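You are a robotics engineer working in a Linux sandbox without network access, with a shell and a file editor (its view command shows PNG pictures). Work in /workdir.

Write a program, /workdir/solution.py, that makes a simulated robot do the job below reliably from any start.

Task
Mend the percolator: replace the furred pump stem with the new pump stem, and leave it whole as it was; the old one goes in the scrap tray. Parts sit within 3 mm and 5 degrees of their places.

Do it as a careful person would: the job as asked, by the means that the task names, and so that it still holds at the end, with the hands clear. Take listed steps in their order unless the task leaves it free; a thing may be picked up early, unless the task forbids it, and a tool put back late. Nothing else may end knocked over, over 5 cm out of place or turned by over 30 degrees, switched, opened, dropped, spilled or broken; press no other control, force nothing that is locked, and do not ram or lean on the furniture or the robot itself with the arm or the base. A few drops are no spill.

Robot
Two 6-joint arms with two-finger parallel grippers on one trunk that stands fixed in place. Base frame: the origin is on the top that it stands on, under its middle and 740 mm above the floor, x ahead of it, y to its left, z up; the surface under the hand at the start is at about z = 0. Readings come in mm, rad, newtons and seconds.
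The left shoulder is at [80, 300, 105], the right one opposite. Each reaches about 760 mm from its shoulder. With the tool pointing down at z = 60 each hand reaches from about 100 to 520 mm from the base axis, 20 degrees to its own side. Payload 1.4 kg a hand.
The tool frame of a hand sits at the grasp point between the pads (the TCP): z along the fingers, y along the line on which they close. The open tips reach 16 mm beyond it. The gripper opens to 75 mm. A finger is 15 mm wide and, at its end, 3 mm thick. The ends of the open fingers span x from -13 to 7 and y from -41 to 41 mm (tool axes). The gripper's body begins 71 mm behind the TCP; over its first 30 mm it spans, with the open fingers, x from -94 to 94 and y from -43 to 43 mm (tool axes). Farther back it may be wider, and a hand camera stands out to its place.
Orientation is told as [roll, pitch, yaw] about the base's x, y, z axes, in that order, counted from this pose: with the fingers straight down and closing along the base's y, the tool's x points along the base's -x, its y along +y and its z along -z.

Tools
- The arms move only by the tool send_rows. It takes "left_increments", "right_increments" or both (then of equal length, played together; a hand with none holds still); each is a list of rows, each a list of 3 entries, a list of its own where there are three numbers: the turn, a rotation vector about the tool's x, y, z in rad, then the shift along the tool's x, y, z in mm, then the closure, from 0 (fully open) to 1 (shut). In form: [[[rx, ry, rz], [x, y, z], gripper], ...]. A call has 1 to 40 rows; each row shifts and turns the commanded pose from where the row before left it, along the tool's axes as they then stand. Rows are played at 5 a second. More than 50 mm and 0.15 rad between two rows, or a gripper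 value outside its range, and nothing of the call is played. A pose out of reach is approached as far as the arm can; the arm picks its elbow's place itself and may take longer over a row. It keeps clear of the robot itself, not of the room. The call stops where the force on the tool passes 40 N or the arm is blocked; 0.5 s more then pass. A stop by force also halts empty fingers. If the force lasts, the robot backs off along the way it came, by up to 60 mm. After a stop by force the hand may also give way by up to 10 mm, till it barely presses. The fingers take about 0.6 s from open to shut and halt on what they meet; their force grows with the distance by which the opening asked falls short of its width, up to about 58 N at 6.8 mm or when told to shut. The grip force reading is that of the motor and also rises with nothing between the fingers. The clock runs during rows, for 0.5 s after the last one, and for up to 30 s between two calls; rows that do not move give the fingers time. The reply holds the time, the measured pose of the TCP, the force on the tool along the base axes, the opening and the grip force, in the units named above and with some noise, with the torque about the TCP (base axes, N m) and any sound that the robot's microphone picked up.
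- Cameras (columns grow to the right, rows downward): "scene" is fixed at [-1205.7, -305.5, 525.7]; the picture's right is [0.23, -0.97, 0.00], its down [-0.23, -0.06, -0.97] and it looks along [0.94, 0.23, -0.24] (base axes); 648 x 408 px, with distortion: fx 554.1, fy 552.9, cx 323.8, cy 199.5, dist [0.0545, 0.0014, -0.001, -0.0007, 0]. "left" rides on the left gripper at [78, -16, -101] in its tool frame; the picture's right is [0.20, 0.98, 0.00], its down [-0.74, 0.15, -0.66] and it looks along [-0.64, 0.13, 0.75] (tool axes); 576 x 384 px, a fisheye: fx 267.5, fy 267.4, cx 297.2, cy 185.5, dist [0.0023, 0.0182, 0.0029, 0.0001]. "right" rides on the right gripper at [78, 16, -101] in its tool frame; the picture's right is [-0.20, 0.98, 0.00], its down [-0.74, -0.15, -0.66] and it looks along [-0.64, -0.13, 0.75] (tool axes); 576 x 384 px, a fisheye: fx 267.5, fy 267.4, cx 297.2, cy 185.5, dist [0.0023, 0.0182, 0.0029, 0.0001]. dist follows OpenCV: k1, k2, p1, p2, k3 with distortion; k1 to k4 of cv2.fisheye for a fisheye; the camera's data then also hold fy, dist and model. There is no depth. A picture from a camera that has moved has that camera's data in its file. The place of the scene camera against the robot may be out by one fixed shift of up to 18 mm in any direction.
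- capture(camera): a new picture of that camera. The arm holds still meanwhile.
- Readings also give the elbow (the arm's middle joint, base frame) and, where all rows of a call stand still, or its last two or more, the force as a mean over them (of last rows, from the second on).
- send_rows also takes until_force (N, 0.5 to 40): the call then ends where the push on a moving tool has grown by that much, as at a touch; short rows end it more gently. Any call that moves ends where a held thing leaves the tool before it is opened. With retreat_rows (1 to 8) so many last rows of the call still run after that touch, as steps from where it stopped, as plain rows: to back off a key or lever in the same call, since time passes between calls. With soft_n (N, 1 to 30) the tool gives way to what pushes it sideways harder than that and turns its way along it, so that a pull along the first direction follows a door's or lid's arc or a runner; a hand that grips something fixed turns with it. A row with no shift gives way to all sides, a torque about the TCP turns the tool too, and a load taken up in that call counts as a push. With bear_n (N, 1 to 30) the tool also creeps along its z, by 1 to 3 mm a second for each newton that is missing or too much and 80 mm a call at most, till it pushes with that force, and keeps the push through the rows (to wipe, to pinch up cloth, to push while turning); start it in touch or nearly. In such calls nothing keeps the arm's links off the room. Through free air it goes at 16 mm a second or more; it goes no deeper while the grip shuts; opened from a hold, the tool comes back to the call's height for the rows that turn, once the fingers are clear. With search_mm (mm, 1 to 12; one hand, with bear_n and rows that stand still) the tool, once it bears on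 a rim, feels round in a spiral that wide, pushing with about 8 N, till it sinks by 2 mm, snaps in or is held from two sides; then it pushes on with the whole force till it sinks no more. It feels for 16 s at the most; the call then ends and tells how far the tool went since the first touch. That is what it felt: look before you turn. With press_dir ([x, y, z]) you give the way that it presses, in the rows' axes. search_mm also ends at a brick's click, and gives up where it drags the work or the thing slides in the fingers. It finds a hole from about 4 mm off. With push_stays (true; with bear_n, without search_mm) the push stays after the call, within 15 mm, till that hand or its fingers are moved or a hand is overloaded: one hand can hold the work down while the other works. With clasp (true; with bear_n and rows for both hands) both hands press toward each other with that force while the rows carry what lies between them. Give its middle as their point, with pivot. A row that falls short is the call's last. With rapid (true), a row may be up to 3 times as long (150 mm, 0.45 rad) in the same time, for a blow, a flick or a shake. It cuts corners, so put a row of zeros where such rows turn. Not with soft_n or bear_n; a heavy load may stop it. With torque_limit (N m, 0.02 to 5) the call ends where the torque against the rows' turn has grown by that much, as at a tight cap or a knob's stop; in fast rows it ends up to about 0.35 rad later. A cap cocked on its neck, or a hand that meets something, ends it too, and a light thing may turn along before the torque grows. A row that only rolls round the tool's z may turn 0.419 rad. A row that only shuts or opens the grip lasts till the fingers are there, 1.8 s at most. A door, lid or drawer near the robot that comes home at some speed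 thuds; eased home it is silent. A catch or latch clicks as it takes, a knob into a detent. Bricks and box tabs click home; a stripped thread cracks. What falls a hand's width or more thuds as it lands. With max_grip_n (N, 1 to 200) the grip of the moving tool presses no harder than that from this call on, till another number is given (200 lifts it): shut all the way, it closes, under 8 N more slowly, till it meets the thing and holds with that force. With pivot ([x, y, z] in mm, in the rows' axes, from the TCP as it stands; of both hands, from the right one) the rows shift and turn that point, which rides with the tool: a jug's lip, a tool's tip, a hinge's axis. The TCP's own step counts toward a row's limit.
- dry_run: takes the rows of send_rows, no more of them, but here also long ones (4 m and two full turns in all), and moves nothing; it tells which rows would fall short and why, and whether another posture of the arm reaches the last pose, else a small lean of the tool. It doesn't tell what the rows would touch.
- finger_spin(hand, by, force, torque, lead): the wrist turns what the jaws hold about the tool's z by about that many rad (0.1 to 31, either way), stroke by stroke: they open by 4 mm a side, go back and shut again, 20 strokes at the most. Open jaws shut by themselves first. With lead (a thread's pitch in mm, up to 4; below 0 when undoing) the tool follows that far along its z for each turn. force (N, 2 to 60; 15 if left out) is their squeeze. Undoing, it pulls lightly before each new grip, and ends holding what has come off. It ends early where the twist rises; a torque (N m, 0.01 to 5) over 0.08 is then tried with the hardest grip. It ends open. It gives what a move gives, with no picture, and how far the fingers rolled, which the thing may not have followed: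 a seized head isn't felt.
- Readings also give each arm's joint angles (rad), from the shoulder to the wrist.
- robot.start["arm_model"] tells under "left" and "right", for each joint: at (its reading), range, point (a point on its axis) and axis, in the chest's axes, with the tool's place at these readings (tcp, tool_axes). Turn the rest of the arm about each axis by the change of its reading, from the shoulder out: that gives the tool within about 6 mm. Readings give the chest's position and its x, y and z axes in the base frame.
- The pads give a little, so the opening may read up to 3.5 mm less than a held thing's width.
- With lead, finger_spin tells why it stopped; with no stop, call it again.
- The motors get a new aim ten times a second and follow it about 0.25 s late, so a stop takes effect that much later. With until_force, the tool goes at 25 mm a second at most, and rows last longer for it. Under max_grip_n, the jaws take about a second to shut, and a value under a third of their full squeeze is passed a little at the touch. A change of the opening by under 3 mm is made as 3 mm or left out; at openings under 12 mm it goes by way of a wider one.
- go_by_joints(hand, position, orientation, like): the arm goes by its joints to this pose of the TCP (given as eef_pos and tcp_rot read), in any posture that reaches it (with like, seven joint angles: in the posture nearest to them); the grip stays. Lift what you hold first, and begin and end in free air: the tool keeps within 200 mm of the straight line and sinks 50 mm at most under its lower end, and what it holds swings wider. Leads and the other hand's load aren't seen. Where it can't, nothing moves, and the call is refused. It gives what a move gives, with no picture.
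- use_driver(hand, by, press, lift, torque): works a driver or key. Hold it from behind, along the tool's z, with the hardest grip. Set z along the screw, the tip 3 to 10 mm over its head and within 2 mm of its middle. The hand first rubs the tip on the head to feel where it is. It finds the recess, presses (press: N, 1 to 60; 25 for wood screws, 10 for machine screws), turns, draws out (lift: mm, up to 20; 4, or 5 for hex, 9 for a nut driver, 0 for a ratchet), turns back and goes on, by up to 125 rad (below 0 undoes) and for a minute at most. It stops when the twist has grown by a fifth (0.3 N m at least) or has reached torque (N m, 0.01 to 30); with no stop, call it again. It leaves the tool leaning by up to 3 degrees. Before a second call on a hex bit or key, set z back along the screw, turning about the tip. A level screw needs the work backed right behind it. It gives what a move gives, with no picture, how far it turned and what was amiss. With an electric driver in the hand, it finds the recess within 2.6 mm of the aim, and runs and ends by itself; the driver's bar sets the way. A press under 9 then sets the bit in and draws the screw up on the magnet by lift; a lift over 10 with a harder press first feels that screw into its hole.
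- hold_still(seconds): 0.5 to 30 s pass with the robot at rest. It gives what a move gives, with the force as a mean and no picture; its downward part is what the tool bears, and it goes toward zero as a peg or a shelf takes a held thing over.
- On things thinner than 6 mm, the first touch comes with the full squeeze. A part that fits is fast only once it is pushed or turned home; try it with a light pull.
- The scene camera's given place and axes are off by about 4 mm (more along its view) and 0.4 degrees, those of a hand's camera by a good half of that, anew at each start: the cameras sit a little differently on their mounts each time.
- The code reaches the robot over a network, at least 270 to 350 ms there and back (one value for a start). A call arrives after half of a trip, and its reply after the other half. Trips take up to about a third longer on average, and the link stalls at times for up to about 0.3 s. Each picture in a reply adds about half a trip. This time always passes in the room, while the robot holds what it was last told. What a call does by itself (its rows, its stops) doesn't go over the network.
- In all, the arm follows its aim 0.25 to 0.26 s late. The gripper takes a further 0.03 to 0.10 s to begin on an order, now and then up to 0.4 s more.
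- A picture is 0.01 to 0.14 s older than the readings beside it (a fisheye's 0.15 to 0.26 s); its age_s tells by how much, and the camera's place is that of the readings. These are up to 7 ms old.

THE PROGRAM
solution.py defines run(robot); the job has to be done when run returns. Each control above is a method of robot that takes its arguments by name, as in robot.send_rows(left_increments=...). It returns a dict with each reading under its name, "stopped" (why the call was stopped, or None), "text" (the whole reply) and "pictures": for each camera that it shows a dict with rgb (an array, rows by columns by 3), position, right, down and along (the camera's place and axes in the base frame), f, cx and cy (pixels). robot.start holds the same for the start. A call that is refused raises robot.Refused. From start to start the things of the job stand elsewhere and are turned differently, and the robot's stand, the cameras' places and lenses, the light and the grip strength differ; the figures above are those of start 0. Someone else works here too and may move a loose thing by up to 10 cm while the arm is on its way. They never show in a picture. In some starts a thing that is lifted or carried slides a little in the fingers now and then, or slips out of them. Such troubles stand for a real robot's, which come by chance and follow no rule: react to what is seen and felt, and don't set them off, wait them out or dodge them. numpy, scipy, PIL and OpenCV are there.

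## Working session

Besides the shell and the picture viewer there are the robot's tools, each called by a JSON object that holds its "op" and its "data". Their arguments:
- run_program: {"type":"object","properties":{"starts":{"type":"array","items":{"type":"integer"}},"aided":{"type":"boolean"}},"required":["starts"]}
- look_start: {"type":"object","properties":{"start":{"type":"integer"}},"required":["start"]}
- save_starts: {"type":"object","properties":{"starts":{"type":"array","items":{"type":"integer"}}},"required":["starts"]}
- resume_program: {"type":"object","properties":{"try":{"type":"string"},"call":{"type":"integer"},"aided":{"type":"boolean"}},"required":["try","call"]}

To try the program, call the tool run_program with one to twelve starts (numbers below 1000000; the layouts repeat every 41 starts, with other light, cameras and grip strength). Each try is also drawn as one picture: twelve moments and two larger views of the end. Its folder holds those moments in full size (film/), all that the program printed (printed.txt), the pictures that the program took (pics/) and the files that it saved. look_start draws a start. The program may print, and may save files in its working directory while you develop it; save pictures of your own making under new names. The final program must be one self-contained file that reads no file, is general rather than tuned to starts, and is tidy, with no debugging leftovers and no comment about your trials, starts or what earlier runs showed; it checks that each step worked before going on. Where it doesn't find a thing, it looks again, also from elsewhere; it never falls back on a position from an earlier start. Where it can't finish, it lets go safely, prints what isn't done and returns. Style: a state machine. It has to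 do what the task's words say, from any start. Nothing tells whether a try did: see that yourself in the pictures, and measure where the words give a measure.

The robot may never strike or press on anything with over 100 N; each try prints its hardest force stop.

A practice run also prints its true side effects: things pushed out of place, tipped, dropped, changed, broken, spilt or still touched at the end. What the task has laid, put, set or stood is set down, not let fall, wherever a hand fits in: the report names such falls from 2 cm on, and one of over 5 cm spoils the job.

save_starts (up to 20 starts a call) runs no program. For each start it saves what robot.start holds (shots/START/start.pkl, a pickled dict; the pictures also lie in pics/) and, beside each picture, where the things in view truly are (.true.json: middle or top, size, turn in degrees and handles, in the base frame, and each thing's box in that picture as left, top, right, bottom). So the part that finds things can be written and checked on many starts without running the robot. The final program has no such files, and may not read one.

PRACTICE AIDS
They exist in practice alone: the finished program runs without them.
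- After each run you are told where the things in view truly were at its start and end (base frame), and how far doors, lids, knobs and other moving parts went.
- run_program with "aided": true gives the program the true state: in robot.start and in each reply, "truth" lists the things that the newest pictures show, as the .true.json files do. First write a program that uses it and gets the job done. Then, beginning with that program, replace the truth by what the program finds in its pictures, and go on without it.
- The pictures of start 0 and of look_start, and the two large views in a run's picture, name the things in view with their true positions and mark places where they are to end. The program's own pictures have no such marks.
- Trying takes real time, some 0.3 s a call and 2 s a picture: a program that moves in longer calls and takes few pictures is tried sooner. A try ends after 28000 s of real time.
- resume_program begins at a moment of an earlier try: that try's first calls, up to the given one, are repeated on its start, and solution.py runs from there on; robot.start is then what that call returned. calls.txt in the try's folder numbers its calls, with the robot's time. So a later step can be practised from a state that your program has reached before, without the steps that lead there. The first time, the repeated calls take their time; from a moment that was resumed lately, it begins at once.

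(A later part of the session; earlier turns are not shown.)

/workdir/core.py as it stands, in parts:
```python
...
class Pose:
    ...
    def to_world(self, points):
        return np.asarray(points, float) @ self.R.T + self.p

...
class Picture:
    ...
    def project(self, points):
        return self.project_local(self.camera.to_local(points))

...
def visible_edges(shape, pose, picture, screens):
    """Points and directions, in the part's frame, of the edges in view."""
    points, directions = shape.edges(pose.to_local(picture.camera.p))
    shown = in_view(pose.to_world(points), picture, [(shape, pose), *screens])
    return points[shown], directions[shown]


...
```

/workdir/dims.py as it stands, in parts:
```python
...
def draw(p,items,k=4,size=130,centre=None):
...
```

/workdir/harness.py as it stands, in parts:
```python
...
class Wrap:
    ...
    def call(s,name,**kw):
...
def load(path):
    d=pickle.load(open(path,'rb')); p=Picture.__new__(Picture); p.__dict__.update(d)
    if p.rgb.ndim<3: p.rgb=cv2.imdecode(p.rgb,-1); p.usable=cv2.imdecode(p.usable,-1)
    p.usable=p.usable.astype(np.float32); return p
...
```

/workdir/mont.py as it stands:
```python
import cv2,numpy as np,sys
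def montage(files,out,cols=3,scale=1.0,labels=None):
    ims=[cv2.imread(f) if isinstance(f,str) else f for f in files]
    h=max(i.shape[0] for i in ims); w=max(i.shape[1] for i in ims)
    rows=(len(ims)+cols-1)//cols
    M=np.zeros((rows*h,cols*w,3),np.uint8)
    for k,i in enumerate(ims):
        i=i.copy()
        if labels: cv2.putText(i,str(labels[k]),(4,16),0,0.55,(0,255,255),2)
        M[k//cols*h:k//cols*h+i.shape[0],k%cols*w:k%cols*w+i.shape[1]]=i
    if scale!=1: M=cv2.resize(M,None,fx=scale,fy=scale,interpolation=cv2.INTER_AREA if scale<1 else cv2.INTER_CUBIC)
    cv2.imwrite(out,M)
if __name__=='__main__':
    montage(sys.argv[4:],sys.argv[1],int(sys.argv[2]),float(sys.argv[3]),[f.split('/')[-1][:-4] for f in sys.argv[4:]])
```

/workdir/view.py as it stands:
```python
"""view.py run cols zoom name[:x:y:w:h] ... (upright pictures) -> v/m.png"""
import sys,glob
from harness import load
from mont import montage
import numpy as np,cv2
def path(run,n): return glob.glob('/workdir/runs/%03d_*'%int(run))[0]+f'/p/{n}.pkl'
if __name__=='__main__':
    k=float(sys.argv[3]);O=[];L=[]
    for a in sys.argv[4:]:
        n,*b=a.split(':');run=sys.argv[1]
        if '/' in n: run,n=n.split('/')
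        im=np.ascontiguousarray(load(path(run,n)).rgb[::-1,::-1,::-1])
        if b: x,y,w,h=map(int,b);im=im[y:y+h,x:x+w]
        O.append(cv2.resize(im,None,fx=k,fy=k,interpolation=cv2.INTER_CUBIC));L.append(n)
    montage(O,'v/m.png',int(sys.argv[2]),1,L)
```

```bash
cd /workdir && cat > lg.sh <<'E'
#!/bin/bash
# lg.sh RUN_startS fromcall tocall [width] [egrep -v pattern]
f=$(ls -d /workdir/runs/0*$1 | tail -1)/log.txt
awk -v a=${2:-0} -v b=${3:-99999} '/^[0-9]+ /{n=$1} n>=a&&n<=b' $f | grep -Ev "capture|CHECKP|${5:-   T }" | sed "s/{'until_force': /uf/;s/{'max_grip_n': /mg/;s/}//;s/ send / /;s/ t [0-9.]* / /;s/stopped in row/row/;s/(left hand): //;s/(right hand): //;s/, /,/g" | cut -c1-${4:-170}
E
./lg.sh 21_start6 44 300 150 "   T |^[0-9]+ send . [0-9]+  t"
```

```text
== locate call 44
   search_s LID [316.1 152.5 116. ] lean [0. 0.] q 0.82 err [-1.9  2.5 -3. ] tilt 0
   search_s STEM [ 215.5 -126.7   -2.1] lean [0. 0.] q 0.82 err [-0.5 -1.7 -2.1] tilt 0
== choose call 44
== hold_pot call 44 left lid -> [257.9 491.1   0. ] pitch 25 swings [0. 0.]
   search_s LID [319.7 150.6 114.7] lean [0. 0.] q 0.83 err [ 1.7  0.6 -4.3] tilt 0
49 r 6 uf6 [375.2,71.2,83.8] F [1.4,0.1,0.1] w 44.1 0.1
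51 r 4 mg30 [375.8,71.2,81.4] F [0.7,1.6,2.0] w 15.3 26.4
== approach call 51 left lid -> [257.9 491.1   0. ] pitch 25 swings [0. 0.]
   search_s LID [317.2 151.8 116.5] lean [0. 0.] q 0.85 err [-1.8  2.8 -2.5] tilt 0
== grasp call 54
   fit_stan LID [316.6 151.1 116.6] lean [ 0.2 -0. ] q 0.92 err [-2.4  2.1 -2.4] tilt 0
58 l 6 uf5 [314.1,144.0,169.3] F [-0.1,0.0,0.0] w 53.1 0.1
60 l 4 mg40 [315.1,144.7,167.9] F [-0.2,-0.9,0.2] w 28.5 37.1
== lift call 60
61 l 6 uf25 [313.9,145.9,202.4] F [-1.1,-0.6,-0.4] w 28.5 36.6 heard: pop
   fit_held LID [315.8 152.5 151.8] lean [ 0.4 -0.1] q 0.85 err [-1.2  2.5 -2.2] tilt 0
== set_down call 66
   fit_held LID [257.5 491.4  44.5] lean [0.2 0.1] q 0.86 err [ 0.5  2.4 -1.5] tilt 0
70 l 9 uf4 [251.2,499.0,48.9] F [-1.3,-0.4,0.8] w 28.5 36.8 row 7 TOUCH
== release call 70
== check call 72
   search_s LID [259.  491.9  -2.4] lean [0. 0.] q 0.92 err [ 2.   1.9 -2.4] tilt 0
   fit_stan LID [258.9 492.   -2.5] lean [ 0.5 -0.1] q 0.91 err [ 1.9  2.  -2.5] tilt 0
== choose call 74
== approach call 74 left spreader plate -> [395.6 478.5   0. ] pitch 30 swings [0. 0.]
   search_s POT [318.4 149.8  -5.8] lean [0. 0.] q 0.86 err [-1.1  1.  -5.8] tilt 0
== grasp call 77
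   fit_stan SPREADER [317.1 151.3 111.1] lean [0.2 0.2] q 0.76 err [-1.9  2.3 -3.9] tilt 0
81 l 6 uf5 [312.4,146.9,146.6] F [0.8,-0.2,1.4] w 43.8 0.2
84 l 4 mg25 [312.4,146.7,145.2] F [-0.4,0.0,-0.8] w 19.5 26.0
== lift call 84
85 l 7 uf8 [312.7,145.1,182.5] F [-0.6,0.6,-0.3] w 19.5 26.7
   fit_held SPREADER [317.8 149.9 148.8] lean [ 0.7 -0.1] q 0.77 err [-2.2  1.9 -3.2] tilt 0
== set_down call 86
   fit_held SPREADER [395.3 478.2  45.8] lean [ 0.1 -0.2] q 0.88 err [ 0.3  1.2 -3.2] tilt 0
90 l 9 uf4 [389.8,482.1,29.9] F [-0.6,-0.3,0.4] w 19.5 26.3 row 8 TOUCH
== release call 90
== check call 92
   search_s SPREADER [399.  479.7  -6.5] lean [0. 0.] q 0.92 err [ 2.   1.7 -6.5] tilt 0
   fit_stan SPREADER [399.8 480.2  -7.8] lean [ 0.3 -0.3] q 0.92 err [ 2.8  2.2 -7.8] tilt 0
== choose call 94
== approach call 94 left basket -> [250.1 629.2   0. ] pitch 30 swings [0. 0.]
   search_s POT [318.3 150.6  -6. ] lean [0. 0.] q 0.84 err [-1.2  1.7 -6. ] tilt 0
== grasp call 97
   fit_stan BASKET [316.9 150.7  71.1] lean [0.  0.2] q 0.65 err [-2.1  2.7 -3.9] tilt 0
101 l 10 uf5 [314.4,144.8,122.1] F [1.2,-1.1,1.5] w 36.9 0.2
102 l 4 mg30 [314.0,144.7,121.7] F [0.3,-0.1,0.4] w 12.6 28.0
== lift call 102
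103 l 13 uf8 [312.9,145.0,199.1] F [-0.7,1.0,-0.7] w 12.6 28.3
   fit_held BASKET [316.3 150.7 149.2] lean [ 0.4 -0.3] q 0.89 err [-1.7  2.7 -2.8] tilt 1
== set_down call 104
   fit_held BASKET [249.7 627.5  43.3] lean [0.3 0.1] q 0.85 err [ 2.7  2.5 -1.7] tilt 0
108 l 9 uf4 [240.2,637.3,48.9] F [-0.4,-0.3,-0.5] w 12.6 28.3 row 7 TOUCH
== release call 108
== check call 110
   search_s BASKET [250.9 629.7  -2. ] lean [0. 0.] q 0.66 err [ 1.9  1.7 -2. ] tilt 0
   fit_stan BASKET [251.  630.5  -2.5] lean [ 0.2 -0.7] q 0.65 err [ 2.   2.5 -2.5] tilt 0
== choose call 112
== approach call 112 left furred stem -> [294.1   0.7   0. ] pitch 35 swings [0. 0.]
   search_s POT [318.4 150.3  -5.8] lean [0. 0.] q 0.83 err [-1.1  1.5 -5.8] tilt 0
== grasp call 115
   fit_stan POT [317.4 150.9  -4.8] lean [0.5 0.1] q 0.73 err [-2.1  2.1 -4.8] tilt 0
   fit_stan STEM [316.8 151.2  -0.8] lean [0.  0.1] q 0.72 err [-2.2  2.2 -4.8] tilt 0
120 l 8 uf5 [314.6,144.9,134.2] F [0.3,-0.5,0.5] w 30.0 0.0
122 l 4 mg35 [316.1,144.7,134.9] F [-1.1,-1.0,0.6] w 5.7 33.5
== lift call 122
123 l 23 uf8 [313.0,144.2,266.6] F [-0.2,1.0,-1.2] w 5.7 33.5
   fit_held STEM [313.8 151.4 133.5] lean [-1.2  0.5] q 0.86 err [-2.2  2.4 -2.5] tilt 0
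== set_down call 124
   fit_held STEM [292.3   0.8  44.7] lean [-0.  -0.2] q 0.90 err [-4.7  5.8 -1.3] tilt 2
128 l 9 uf4 [295.2,-15.5,133.1] F [-0.5,0.7,-0.1] w 5.7 33.3 row 6 TOUCH
== release call 128
== check call 130
   search_s STEM [293.6  -0.1  -1.4] lean [0. 0.] q 0.88 err [-6.4  4.9 -1.4] tilt 0
   fit_stan STEM [293.2   0.   -0.5] lean [-0.1  1.2] q 0.88 err [-6.8  5.  -0.5] tilt 0
== choose call 132
== approach call 132 left spring -> new stem pitch 35 swings [15.  0.]
   search_s STEM [292.5  -0.9  -0.8] lean [0. 0.] q 0.88 err [-7.5  4.1 -0.8] tilt 0
== grasp call 135
   fit_stan STEM [294.3  -1.6  -2.3] lean [-0.2  0.3] q 0.87 err [-5.7  3.4 -2.3] tilt 0
   fit_stan SPRING [293.8  -1.6  52.7] lean [0. 0.] q 0.53 err [-5.2  3.4 -2.3] tilt 0
139 l 16 uf5 [286.4,-12.0,86.0] F [-0.5,-0.6,0.4] w 38.7 0.0
141 l 4 mg15 [286.5,-11.5,84.2] F [0.8,-0.1,0.5] w 13.2 15.8
== lift call 141
142 l 16 uf8 [284.1,-10.5,178.2] F [0.3,0.4,-1.2] w 13.2 16.2
   fit_held SPRING [291.6  -2.  147.3] lean [-0.2  0.1] q 0.44 err [-5.4  5.  -1.7] tilt 0
== align call 143
   fit_held SPRING [ 222.7 -152.   171.9] lean [-0.4 -0.6] q 0.44 err [-6.3  4.   3.9] tilt 1
   fit_stan STEM [ 209.  -117.7    1.3] lean [0.2 0.1] q 0.85 err [-7.   7.3  1.3] tilt 0
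== seat call 145
152 l 40 uf3 [202.4,-129.6,169.8] F [0.8,-1.2,-0.2] w 13.2 16.1 row 7 TOUCH
153 l 40 uf3 [203.6,-131.1,170.4] F [0.3,1.2,-1.2] w 13.2 15.9 row 3 TOUCH
== align call 154
   fit_held SPRING [ 216.7 -144.4  169.6] lean [-0.6  0.7] q 0.33 err [-5.3  4.6  2.6] tilt 1
   fit_stan STEM [ 208.7 -116.1    2.3] lean [0.3 0.2] q 0.90 err [-7.3  8.9  2.3] tilt 0
== seat call 156
163 l 40 uf3 [201.8,-126.7,170.0] F [-1.0,0.9,-0.1] w 12.9 15.6 row 8 TOUCH
164 l 40 uf3 [199.4,-127.1,92.0] F [0.2,-0.3,1.1] w 12.9 15.9
165 l 4 uf3 [199.1,-128.5,87.2] F [0.0,1.0,0.1] w 12.9 16.1 row 4 TOUCH
== release call 165
== check call 167
   search_s STEM [ 208.9 -121.8   -2.1] lean [0. 0.] q 0.85 err [-4.1  3.2 -2.1] tilt 0
   fit_stan STEM [ 209.5 -123.1   -4. ] lean [0.5 0.4] q 0.86 err [-3.5  1.9 -4. ] tilt 0
   fit_stan SPRING [ 209.1 -121.1   51. ] lean [-1.8  0.3] q 0.74 err [-2.9  2.9 -4. ] tilt 0
== choose call 169
== approach call 169 left new stem -> pot pitch 35 swings [0. 0.]
   search_s STEM [ 208.4 -121.9   -1.9] lean [0. 0.] q 0.86 err [-4.6  3.1 -1.9] tilt 0
== grasp call 172
   fit_stan STEM [ 207.4 -120.5   -1.7] lean [0.2 0.2] q 0.71 err [-5.6  4.5 -1.7] tilt 0
176 l 8 uf5 [201.3,-133.8,135.6] F [-0.8,1.2,-0.7] w 31.2 0.1
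179 l 4 mg35 [200.1,-134.3,135.6] F [0.5,0.1,-0.1] w 5.7 33.1
== lift call 179
180 l 6 uf8 [198.7,-133.5,170.5] F [0.4,1.0,-1.4] w 5.7 33.3
   fit_held STEM [ 204.9 -120.5   36.3] lean [ 0.1 -0.5] q 0.85 err [-5.1  4.5  1.3] tilt 1
== align call 181
   fit_held STEM [273.4 175.6 129.8] lean [-2.7  1.7] q 0.87 err [ 0.4  2.6 -1.2] tilt 2
   fit_stan POT [319.5 150.7  -6.3] lean [0.3 0.1] q 0.78 err [ 0.1  1.8 -6.3] tilt 0
185 l 14 uf4 [317.1,143.7,157.9] F [0.2,-0.7,0.0] w 5.7 33.3
   fit_stan POT [317.  151.4  -4.2] lean [0.1 0. ] q 0.71 err [-2.5  2.6 -4.2] tilt 0
== seat call 186
193 l 11 uf3 [318.6,143.3,134.6] F [-1.3,0.7,0.0] w 5.7 33.1 row 8 TOUCH
== release call 193
== check call 195
   search_s POT [318.8 150.7  -5.3] lean [0. 0.] q 0.85 err [-0.6  1.8 -5.3] tilt 0
   fit_stan POT [318.9 150.7  -5.6] lean [0.4 0. ] q 0.82 err [-0.5  1.9 -5.6] tilt 0
   fit_stan STEM [319.1 149.   -1.6] lean [0.2 0.5] q 0.51 err [-0.9  1.  -5.6] tilt 0
== choose call 197
== approach call 197 left basket -> new stem pitch 30 swings [0. 0.]
   search_s BASKET [251.6 629.9  -2.3] lean [0. 0.] q 0.63 err [ 2.6  1.9 -2.3] tilt 0
== grasp call 200
   fit_stan BASKET [251.6 629.2  -1.9] lean [ 0.4 -0.1] q 0.77 err [ 2.6  1.2 -1.9] tilt 0
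204 l 6 uf5 [240.6,637.9,48.7] F [0.1,0.7,-0.2] w 36.0 0.1
205 l 4 mg30 [240.6,638.2,48.7] F [-0.6,0.3,0.4] w 12.6 26.7
== lift call 205
206 l 6 uf8 [240.2,637.7,81.9] F [0.7,-1.3,0.0] w 12.6 26.6
   fit_held BASKET [251.6 630.2  31.4] lean [0.2 0.4] q 0.82 err [ 2.6  2.2 -1.6] tilt 1
== align call 207
   fit_held BASKET [340.7 140.6 172.9] lean [0.1 1.1] q 0.81 err [-1.3  1.6 -3.1] tilt 1
   fit_stan POT [317.7 151.4  -5.2] lean [0.  0.1] q 0.93 err [-1.8  2.6 -5.2] tilt 0
   fit_stan STEM [318.  150.7  -1.2] lean [0. 0.] q 0.74 err [-2.   2.7 -5.2] tilt 0
== seat call 209
215 l 40 uf3 [316.1,144.2,121.5] F [-1.2,0.1,0.5] w 12.6 26.0 row 37 TOUCH
== release call 215
== check call 217
   search_s POT [319.  150.8  -5.5] lean [0. 0.] q 0.84 err [-0.5  1.9 -5.5] tilt 0
   fit_stan BASKET [319.  150.1  71.5] lean [0.5 0.4] q 0.71 err [-2.   2.1 -3.5] tilt 0
== choose call 219
== approach call 219 left spreader plate -> new stem pitch 30 swings [0. 0.]
   search_s SPREADER [399.8 479.6  -7.1] lean [0. 0.] q 0.92 err [ 2.8  1.6 -7.1] tilt 0
== grasp call 222
   fit_stan SPREADER [405.7 483.3  -6.8] lean [0. 0.] q 0.05 err [31.7 64.3 -6.8] tilt 0
!!  grasp Trouble("the spreader plate isn't where it was")
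== recover call 223
END 223 444.2
```

```bash
cd /workdir && ./lg.sh 21_start0 128 300 150 "   T |^[0-9]+ send . [0-9]+  t.*[0-9]$" | grep -v "^== [glrs]"; echo; ./lg.sh 21_start8 150 300 150 "   T |^[0-9]+ send . [0-9]+  t.*[0-9]$" | grep -v "^== [glrs]"
```

```text
129 l 4 mg35 [397.7,169.4,128.0] F [-0.1,0.9,0.0] w 5.8 35.6
130 l 23 uf8 [395.0,171.1,261.6] F [-0.5,0.3,-1.6] w 5.8 35.4
   fit_held STEM [394.6 173.  135.1] lean [-0.8 -0. ] q 0.77 err [-1.4  1.  -2.9] tilt 0
   fit_held STEM [ 97.7 -78.8  44.9] lean [ 0.3 -0.7] q 0.89 err [0.7 2.2 3.9] tilt 3
135 l 9 uf4 [93.6,-83.1,133.1] F [1.2,1.5,-1.4] w 5.8 35.2 row 6 TOUCH
== check call 137
   search_s STEM [ 96.9 -77.6   0.5] lean [0. 0.] q 0.77 err [-1.1  1.4  0.5] tilt 0
   fit_stan STEM [ 96.2 -78.4   0.5] lean [1.4 1.7] q 0.84 err [-1.8  0.6  0.5] tilt 0
== choose call 139
== approach call 139 left spring -> new stem pitch 35 swings [0. 0.]
   search_s STEM [ 96.  -77.8   0.9] lean [0. 0.] q 0.81 err [-2.   1.2  0.9] tilt 0
   fit_stan STEM [ 96.6 -78.5   2.3] lean [0.9 0.4] q 0.77 err [-1.4  0.5  2.3] tilt 0
   fit_stan SPRING [ 97.8 -77.   57.3] lean [0. 0.] q 0.57 err [-0.2  2.   2.3] tilt 0
146 l 16 uf5 [89.8,-74.2,85.5] F [-0.7,-1.0,0.6] w 36.0 0.0
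151 l 4 mg15 [90.8,-75.5,84.5] F [0.9,0.1,0.1] w 13.0 16.2
152 l 16 uf8 [90.8,-73.4,179.7] F [0.4,1.3,-0.9] w 13.0 16.8
   fit_held SPRING [ 96.  -78.5 155.7] lean [-0.  -0.2] q 0.38 err [2.  0.5 4.7] tilt 1
== align call 153
   fit_held SPRING [152.5  15.  170. ] lean [ 0.1 -0.1] q 0.44 err [1.5 0.  3. ] tilt 1
   fit_stan STEM [147.   46.3   2.7] lean [0.2 0.1] q 0.69 err [-1.   4.3  2.7] tilt 0
161 l 40 uf3 [140.2,47.5,162.6] F [-0.9,0.2,-0.3] w 13.0 16.1 row 7 TOUCH
162 l 40 uf3 [140.5,46.6,162.6] F [-0.2,0.7,-0.1] w 13.0 15.9 row 2 TOUCH
== align call 163
   fit_held SPRING [153.2  19.3 171.9] lean [-0.   0.2] q 0.44 err [1.2 0.3 2.9] tilt 2
   fit_stan STEM [145.3  47.1   3.8] lean [0.2 0.1] q 0.78 err [-2.7  5.1  3.8] tilt 0
172 l 40 uf3 [138.0,48.6,162.5] F [-0.2,1.0,-0.5] w 13.0 16.3 row 8 TOUCH
173 l 40 uf3 [138.2,48.5,162.4] F [-0.3,0.5,0.3] w 13.0 16.4 row 3 TOUCH
== align call 174
   fit_held SPRING [150.4  20.7 174.3] lean [0.2 0.9] q 0.44 err [ 1.4 -0.3  3.3] tilt 2
   fit_stan STEM [145.   48.1   4.7] lean [0.3 0.2] q 0.75 err [-3.   6.1  4.7] tilt 0
183 l 40 uf3 [138.6,47.2,162.3] F [-0.3,-0.3,-0.3] w 13.0 16.4 row 8 TOUCH
184 l 40 uf3 [139.6,45.6,162.3] F [0.1,0.2,-0.4] w 13.0 16.1 row 3 TOUCH
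== align call 185
   fit_held SPRING [151.8  21.9 175.8] lean [0.3 1.9] q 0.22 err [ 2.8 -0.1  2.8] tilt 3
   fit_stan STEM [145.   48.8   5.4] lean [0.3 0.2] q 0.74 err [-3.   6.8  5.4] tilt 0
191 l 40 uf3 [137.7,52.5,162.0] F [-0.9,0.7,-0.9] w 13.0 16.2 row 9 TOUCH
192 l 40 uf3 [139.3,50.2,162.2] F [-0.9,0.0,-1.1] w 13.0 16.3 row 3 TOUCH
== align call 193
   fit_held SPRING [151.9  22.2 177.4] lean [0.4 4.1] q 0.44 err [ 0.9 -0.8  3.4] tilt 5
   fit_stan STEM [143.4  50.5   6.7] lean [0.2 0.1] q 0.70 err [-4.6  8.5  6.7] tilt 0
200 l 40 uf3 [138.9,51.4,161.4] F [-0.1,-0.1,0.1] w 13.0 15.7 row 10 TOUCH
201 l 40 uf3 [139.3,49.7,161.8] F [0.1,-0.5,0.0] w 13.0 16.2 row 4 TOUCH
== align call 202
   fit_held SPRING [149.3  25.1 181.5] lean [0.5 8.9] q 0.33 err [ 1.3 -0.9  3.5] tilt 9
   fit_stan STEM [143.4  51.2   6.2] lean [0.2 0.1] q 0.60 err [-4.6 10.2  6.2] tilt 0
208 l 40 uf3 [133.5,41.4,96.9] F [0.0,0.5,0.3] w 13.0 16.1
209 l 8 uf3 [134.4,38.0,80.7] F [-0.7,-0.7,0.8] w 13.0 15.9
== check call 211
   search_s STEM [158.6  25.9  -1.5] lean [0. 0.] q 0.77 err [-0.4 -2.1 -1.5] tilt 0
   fit_stan STEM [158.8  25.6  -1.9] lean [0.8 0.4] q 0.77 err [-0.2 -2.4 -1.9] tilt 0
   fit_stan SPRING [164.   28.   53.1] lean [1.  0.2] q 0.19 err [68.  12.  56.1] tilt 90
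== choose call 213
== approach call 213 left new stem -> pot pitch 35 swings [0. 0.]
   search_s STEM [157.2  25.4  -2.6] lean [0. 0.] q 0.73 err [-1.8 -2.6 -2.6] tilt 0
   fit_stan STEM [157.2  29.4  -0.3] lean [0.4 0.2] q 0.62 err [-1.8  1.4 -0.3] tilt 0
220 l 8 uf5 [151.0,22.5,131.3] F [-0.1,-1.3,0.7] w 31.2 0.0
225 l 4 mg35 [151.5,28.7,129.2] F [0.7,-0.6,-0.5] w 5.8 35.8
226 l 6 uf8 [151.3,35.5,162.6] F [0.1,-0.3,-0.3] w 5.8 35.5
   fit_held STEM [148.   34.5  37.8] lean [ 0.1 -1.3] q 0.47 err [-5.   2.5  4.8] tilt 2
== align call 227
!!  align Trouble("the left arm didn't get through")
END 228 421.3

   fit_held SPRING [373.9  71.1 148.8] lean [0.1 0.3] q 0.50 err [-2.1 -0.9 -0.2] tilt 1
== align call 150
   fit_held SPRING [ 252.4 -200.   168.7] lean [ 0.9 -0.7] q 0.50 err [-1.6 -1.   1.7] tilt 0
   fit_stan STEM [ 229.8 -203.3    2.3] lean [0.  0.1] q 0.78 err [-8.2  0.7  2.3] tilt 0
159 r 40 uf3 [225.8,-201.3,157.8] F [0.5,-0.4,0.1] w 13.4 14.2 row 8 TOUCH
160 r 40 uf3 [226.6,-201.2,157.5] F [-0.6,-0.4,-0.6] w 13.4 14.2 row 2 TOUCH
== align call 161
   fit_held SPRING [ 254.7 -207.   171.3] lean [ 0.4 -1.3] q 0.44 err [-1.3 -3.   1.3] tilt 1
   fit_stan STEM [ 229.2 -204.     3.5] lean [-0.   0.1] q 0.80 err [-8.8 -0.   3.5] tilt 0
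170 r 40 uf3 [225.9,-201.3,157.7] F [0.7,1.0,0.5] w 13.4 14.3 row 8 TOUCH
171 r 40 uf3 [227.3,-201.0,157.8] F [0.9,0.1,-0.1] w 13.4 14.2 row 3 TOUCH
== align call 172
   fit_held SPRING [ 255.9 -203.2  174. ] lean [ 0.4 -2. ] q 0.50 err [-1.1 -3.2  1. ] tilt 1
   fit_stan STEM [ 229.  -203.7    3.9] lean [-0.  0.] q 0.76 err [-10.    0.3   3.9] tilt 0
179 r 40 uf3 [229.5,-201.6,157.9] F [0.1,0.4,-0.3] w 13.4 14.4 row 9 TOUCH
180 r 40 uf3 [231.9,-201.6,158.1] F [-0.8,-0.3,-0.9] w 13.6 14.7 row 3 TOUCH
== align call 181
   fit_held SPRING [ 256.7 -206.7  173.2] lean [ 0.6 -2.2] q 0.43 err [-1.3 -4.7  1.2] tilt 2
   fit_stan STEM [ 229.  -203.3    4. ] lean [-0.  0.] q 0.79 err [-10.    0.7   4. ] tilt 0
190 r 40 uf3 [219.9,-197.3,90.4] F [0.1,0.0,0.3] w 13.4 14.4
191 r 8 uf3 [219.3,-195.9,74.8] F [-0.1,-0.7,0.6] w 13.4 14.3
== check call 193
   search_s STEM [ 236.3 -204.6   -2.4] lean [0. 0.] q 0.80 err [-2.7 -0.6 -2.4] tilt 0
   fit_stan STEM [ 236.6 -204.4   -2.9] lean [ 0.2 -0.3] q 0.81 err [-2.4 -0.4 -2.9] tilt 0
   fit_stan SPRING [ 237.2 -207.7   52.1] lean [ 0.3 -1.5] q 0.24 err [  92.2 -118.7   52.1] tilt 180
== choose call 195
== approach call 195 right new stem -> pot pitch 35 swings [-30.   0.]
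   search_s STEM [ 235.6 -205.5   -2.4] lean [0. 0.] q 0.84 err [-3.4 -1.5 -2.4] tilt 0
   fit_stan STEM [ 239. -205.   -5.] lean [-0.2  0.1] q 0.73 err [ 0. -1. -5.] tilt 0
204 r 8 uf5 [239.5,-200.8,122.3] F [-0.2,0.9,0.2] w 30.2 0.1
209 r 4 mg35 [238.7,-203.7,122.4] F [0.1,0.2,1.0] w 5.8 31.1
210 r 6 uf8 [238.1,-204.2,156.4] F [-0.2,-0.4,-1.3] w 5.8 32.2
   fit_held STEM [ 235.7 -202.1   34. ] lean [-0.2 -1.7] q 0.84 err [-2.3  0.9  1. ] tilt 2
== align call 211
   fit_held STEM [174.  -59.9 142.9] lean [ 0.7 -2.2] q 0.73 err [-2.  -0.9  1.9] tilt 1
   fit_stan POT [209.3 -18.2  -5. ] lean [0.2 0. ] q 0.68 err [-1.  1. -5.] tilt 0
215 r 14 uf4 [204.7,-15.7,157.3] F [-0.4,0.2,0.9] w 5.8 31.2
   fit_stan POT [207.5 -21.1  -2.4] lean [-0. -0.] q 0.74 err [-2.7 -1.9 -2.4] tilt 0
223 r 12 uf3 [209.3,-15.4,128.3] F [-0.5,0.1,0.1] w 5.8 30.9 row 7 TOUCH
== check call 225
   search_s POT [209.6 -19.7  -4.2] lean [0. 0.] q 0.68 err [-0.6 -0.6 -4.2] tilt 0
   fit_stan POT [209.6 -19.2  -4.2] lean [ 0.  -0.1] q 0.67 err [-0.7 -0.1 -4.2] tilt 0
   fit_stan STEM [208.  -19.1  -0.2] lean [0.7 0.1] q 0.61 err [-2.  -2.1 -4.2] tilt 0
== choose call 227
== approach call 227 left basket -> new stem pitch 30 swings [0. 0.]
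!!  approach Trouble("the right arm didn't get through")
END 228 471.9
```

```bash
cd /workdir && cat > vf.py <<'E'
"""vf.py RUN_startS cols zoom size call[:SHAPE] ... : pictures with the fits made on them -> v/m.png (zoom 0: whole picture)"""
import sys,glob,core
from dims import *
def fits(d):
    F=[];f=open(d+'/fits.pkl','rb')
    while True:
        try: F.append(pickle.load(f))
        except EOFError: return F
def rundir(r): return sorted(glob.glob('/workdir/runs/0*'+r))[-1]
if __name__=='__main__':
    k=float(sys.argv[3]);size=int(sys.argv[4]);O=[];L=[]
    for a in sys.argv[5:]:
        d=rundir(sys.argv[1])
        if '/' in a: r,a=a.split('/'); d=rundir(r)
        n,*w=a.split(':');p=load(f'{d}/p/{n}.pkl')
        items=[(getattr(core,s),pose) for c,_,s,pose,q in fits(d) if c==int(n)] if 'raw' not in w else []
        if not size or not items:
            im=cv2.resize(np.ascontiguousarray(p.rgb[:,:,::-1]),None,fx=k,fy=k,interpolation=cv2.INTER_CUBIC)
            for i,(sh,pose) in enumerate(items):
                for u in p.project(pose.to_world(visible_edges(sh,pose,p,[])[0])): cv2.circle(im,tuple(((u+.5)*k*8-4).astype(int).tolist()),6,[(0,0,255),(0,255,255),(255,0,255)][i%3],-1,cv2.LINE_AA,3)
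            im=np.ascontiguousarray(im[::-1,::-1])
            if size: c=np.array(im.shape[1::-1])*[.5,.68]; x,y=(c-size*k/2).astype(int); y=min(y,im.shape[0]-int(size*k)); im=im[y:y+int(size*k),x:x+int(size*k)]
            O.append(im)
        else:
            if w: items.sort(key=lambda it:it[0] is not getattr(core,w[0]))
            O.append(draw(p,items,int(k),size))
        L.append(a)
    montage(O,'v/m.png',int(sys.argv[2]),1,L)
E
python vf.py 21_start0 4 2 220 153:raw 155:STEM 138:STEM 21_start8/152:raw 21_start8/152:STEM 21_start6/145:raw 21_start6/145:STEM 21_start6/169:STEM
```

```text
Traceback (most recent call last):
  File "/workdir/vf.py", line 15, in <module>
    n,*w=a.split(':');p=load(f'{d}/p/{n}.pkl')
                        ~~~~^^^^^^^^^^^^^^^^^^
  File "/workdir/harness.py", line 41, in load
    d=pickle.load(open(path,'rb')); p=Picture.__new__(Picture); p.__dict__.update(d)
                  ~~~~^^^^^^^^^^^
FileNotFoundError: [Errno 2] No such file or directory: '/workdir/runs/021_start0/p/138.pkl'
```

```bash
cd /workdir && for r in 0 8 6; do ls runs/021_start$r/p | sort -n | tr '\n' ' ' | sed 's/.pkl//g;s/s[lr][0-9] //g'; echo; done; python vf.py 21_start0 4 2 220 155:raw 155:STEM 139:STEM 21_start6/169:STEM 21_start8/152:raw 21_start8/152:STEM 21_start6/145:raw 21_start6/145:STEM
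```

```text
25 27 29 31 33 35 37 39 41 43 46 53 55 61 66 72 74 76 86 88 94 96 98 109 111 117 119 121 131 133 139 141 143 153 155 165 176 187 195 204 213 215 217 227 
25 27 29 31 33 35 37 39 41 43 46 52 54 63 68 74 76 78 85 87 93 95 97 103 105 111 113 115 122 124 130 132 134 136 141 143 150 152 163 174 183 195 197 199 211 213 216 227 
25 27 29 31 33 35 37 39 41 43 47 53 55 62 68 74 76 78 86 88 94 96 98 104 106 112 114 116 124 126 132 134 136 143 145 156 169 171 173 181 183 186 197 199 201 207 209 219 221 223 
```

View /workdir/v/m.png

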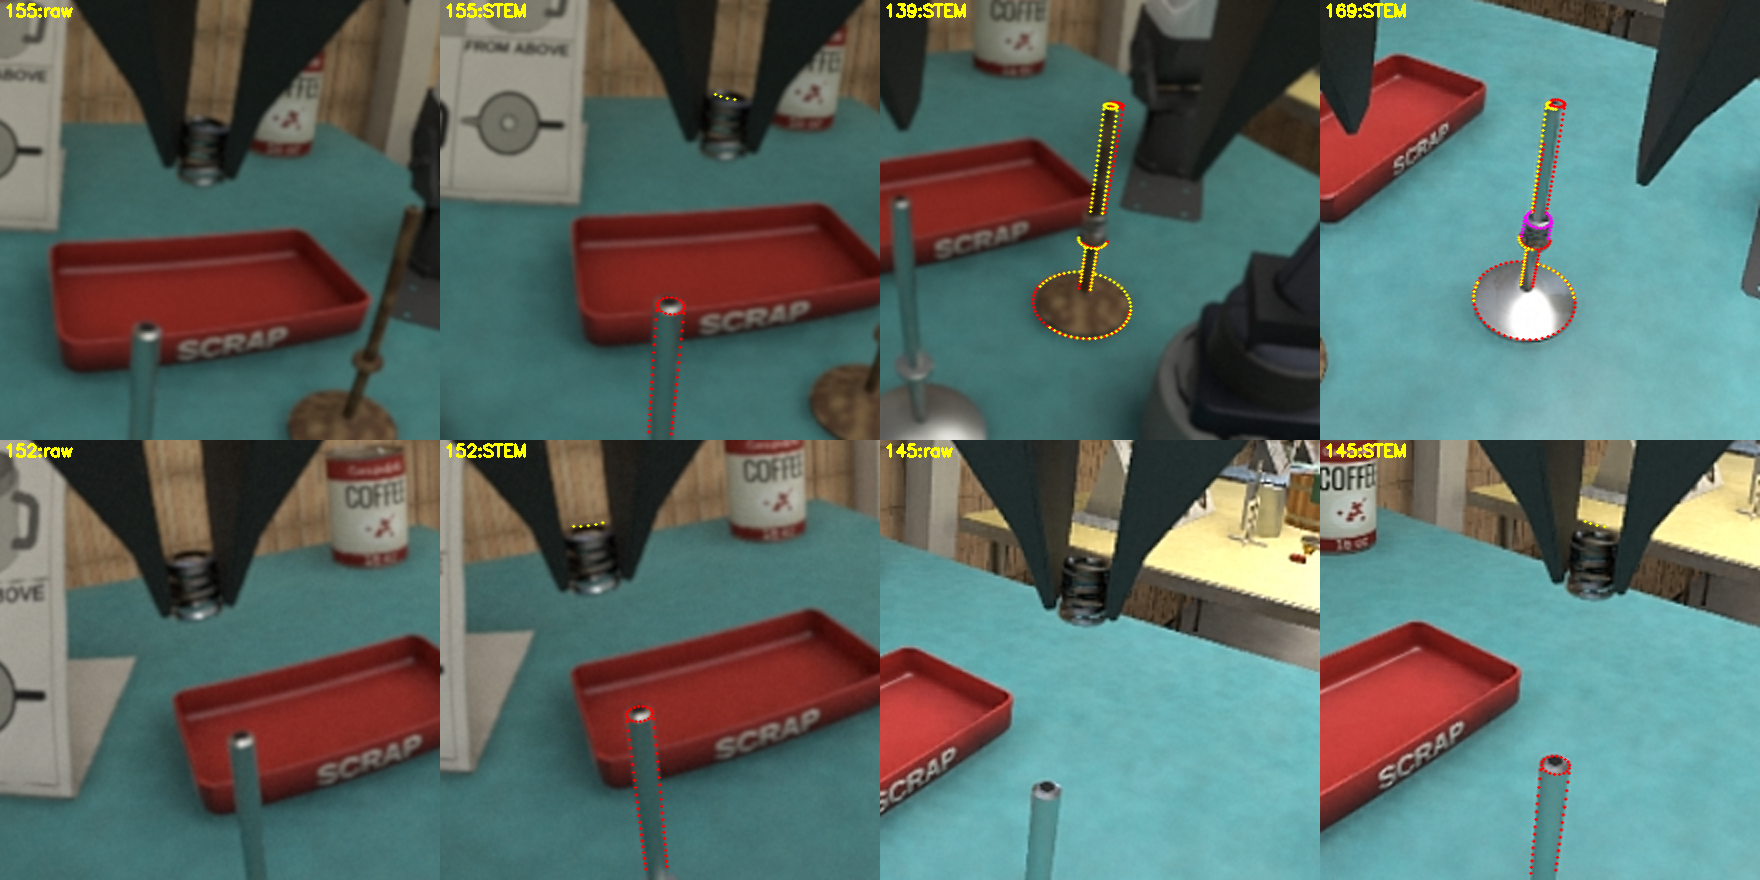

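```bash
cd /workdir && ls && wc -l src/*.py
```

```text
__pycache__
build.py
cam.py
conf.json
core.py
dev.py
devjob.py
dims.py
exp1.py
exp2.py
exp3.py
exp4.py
exp5.py
exp6.py
fit.py
harness.py
kin.py
lg.sh
mont.py
pics
runs
sfm.py
shots
show.py
solution.py
src
start0
stub.sh
t_bas.py
t_body.py
t_cal.py
t_cal2.py
t_handle.py
t_ik.py
t_plan.py
t_probe.py
t_scale.py
t_scale2.py
t_search.py
tab.py
tips.py
train.py
v
vf.py
view.py
zoom.py
   36 src/00_head.py
  153 src/10_geometry.py
  192 src/20_pictures.py
  167 src/25_shapes.py
   21 src/26_parts.py
  137 src/30_arm.py
  123 src/40_room.py
  147 src/45_search.py
  135 src/50_bench.py
  139 src/55_plan.py
  348 src/60_job.py
 1598 total
```

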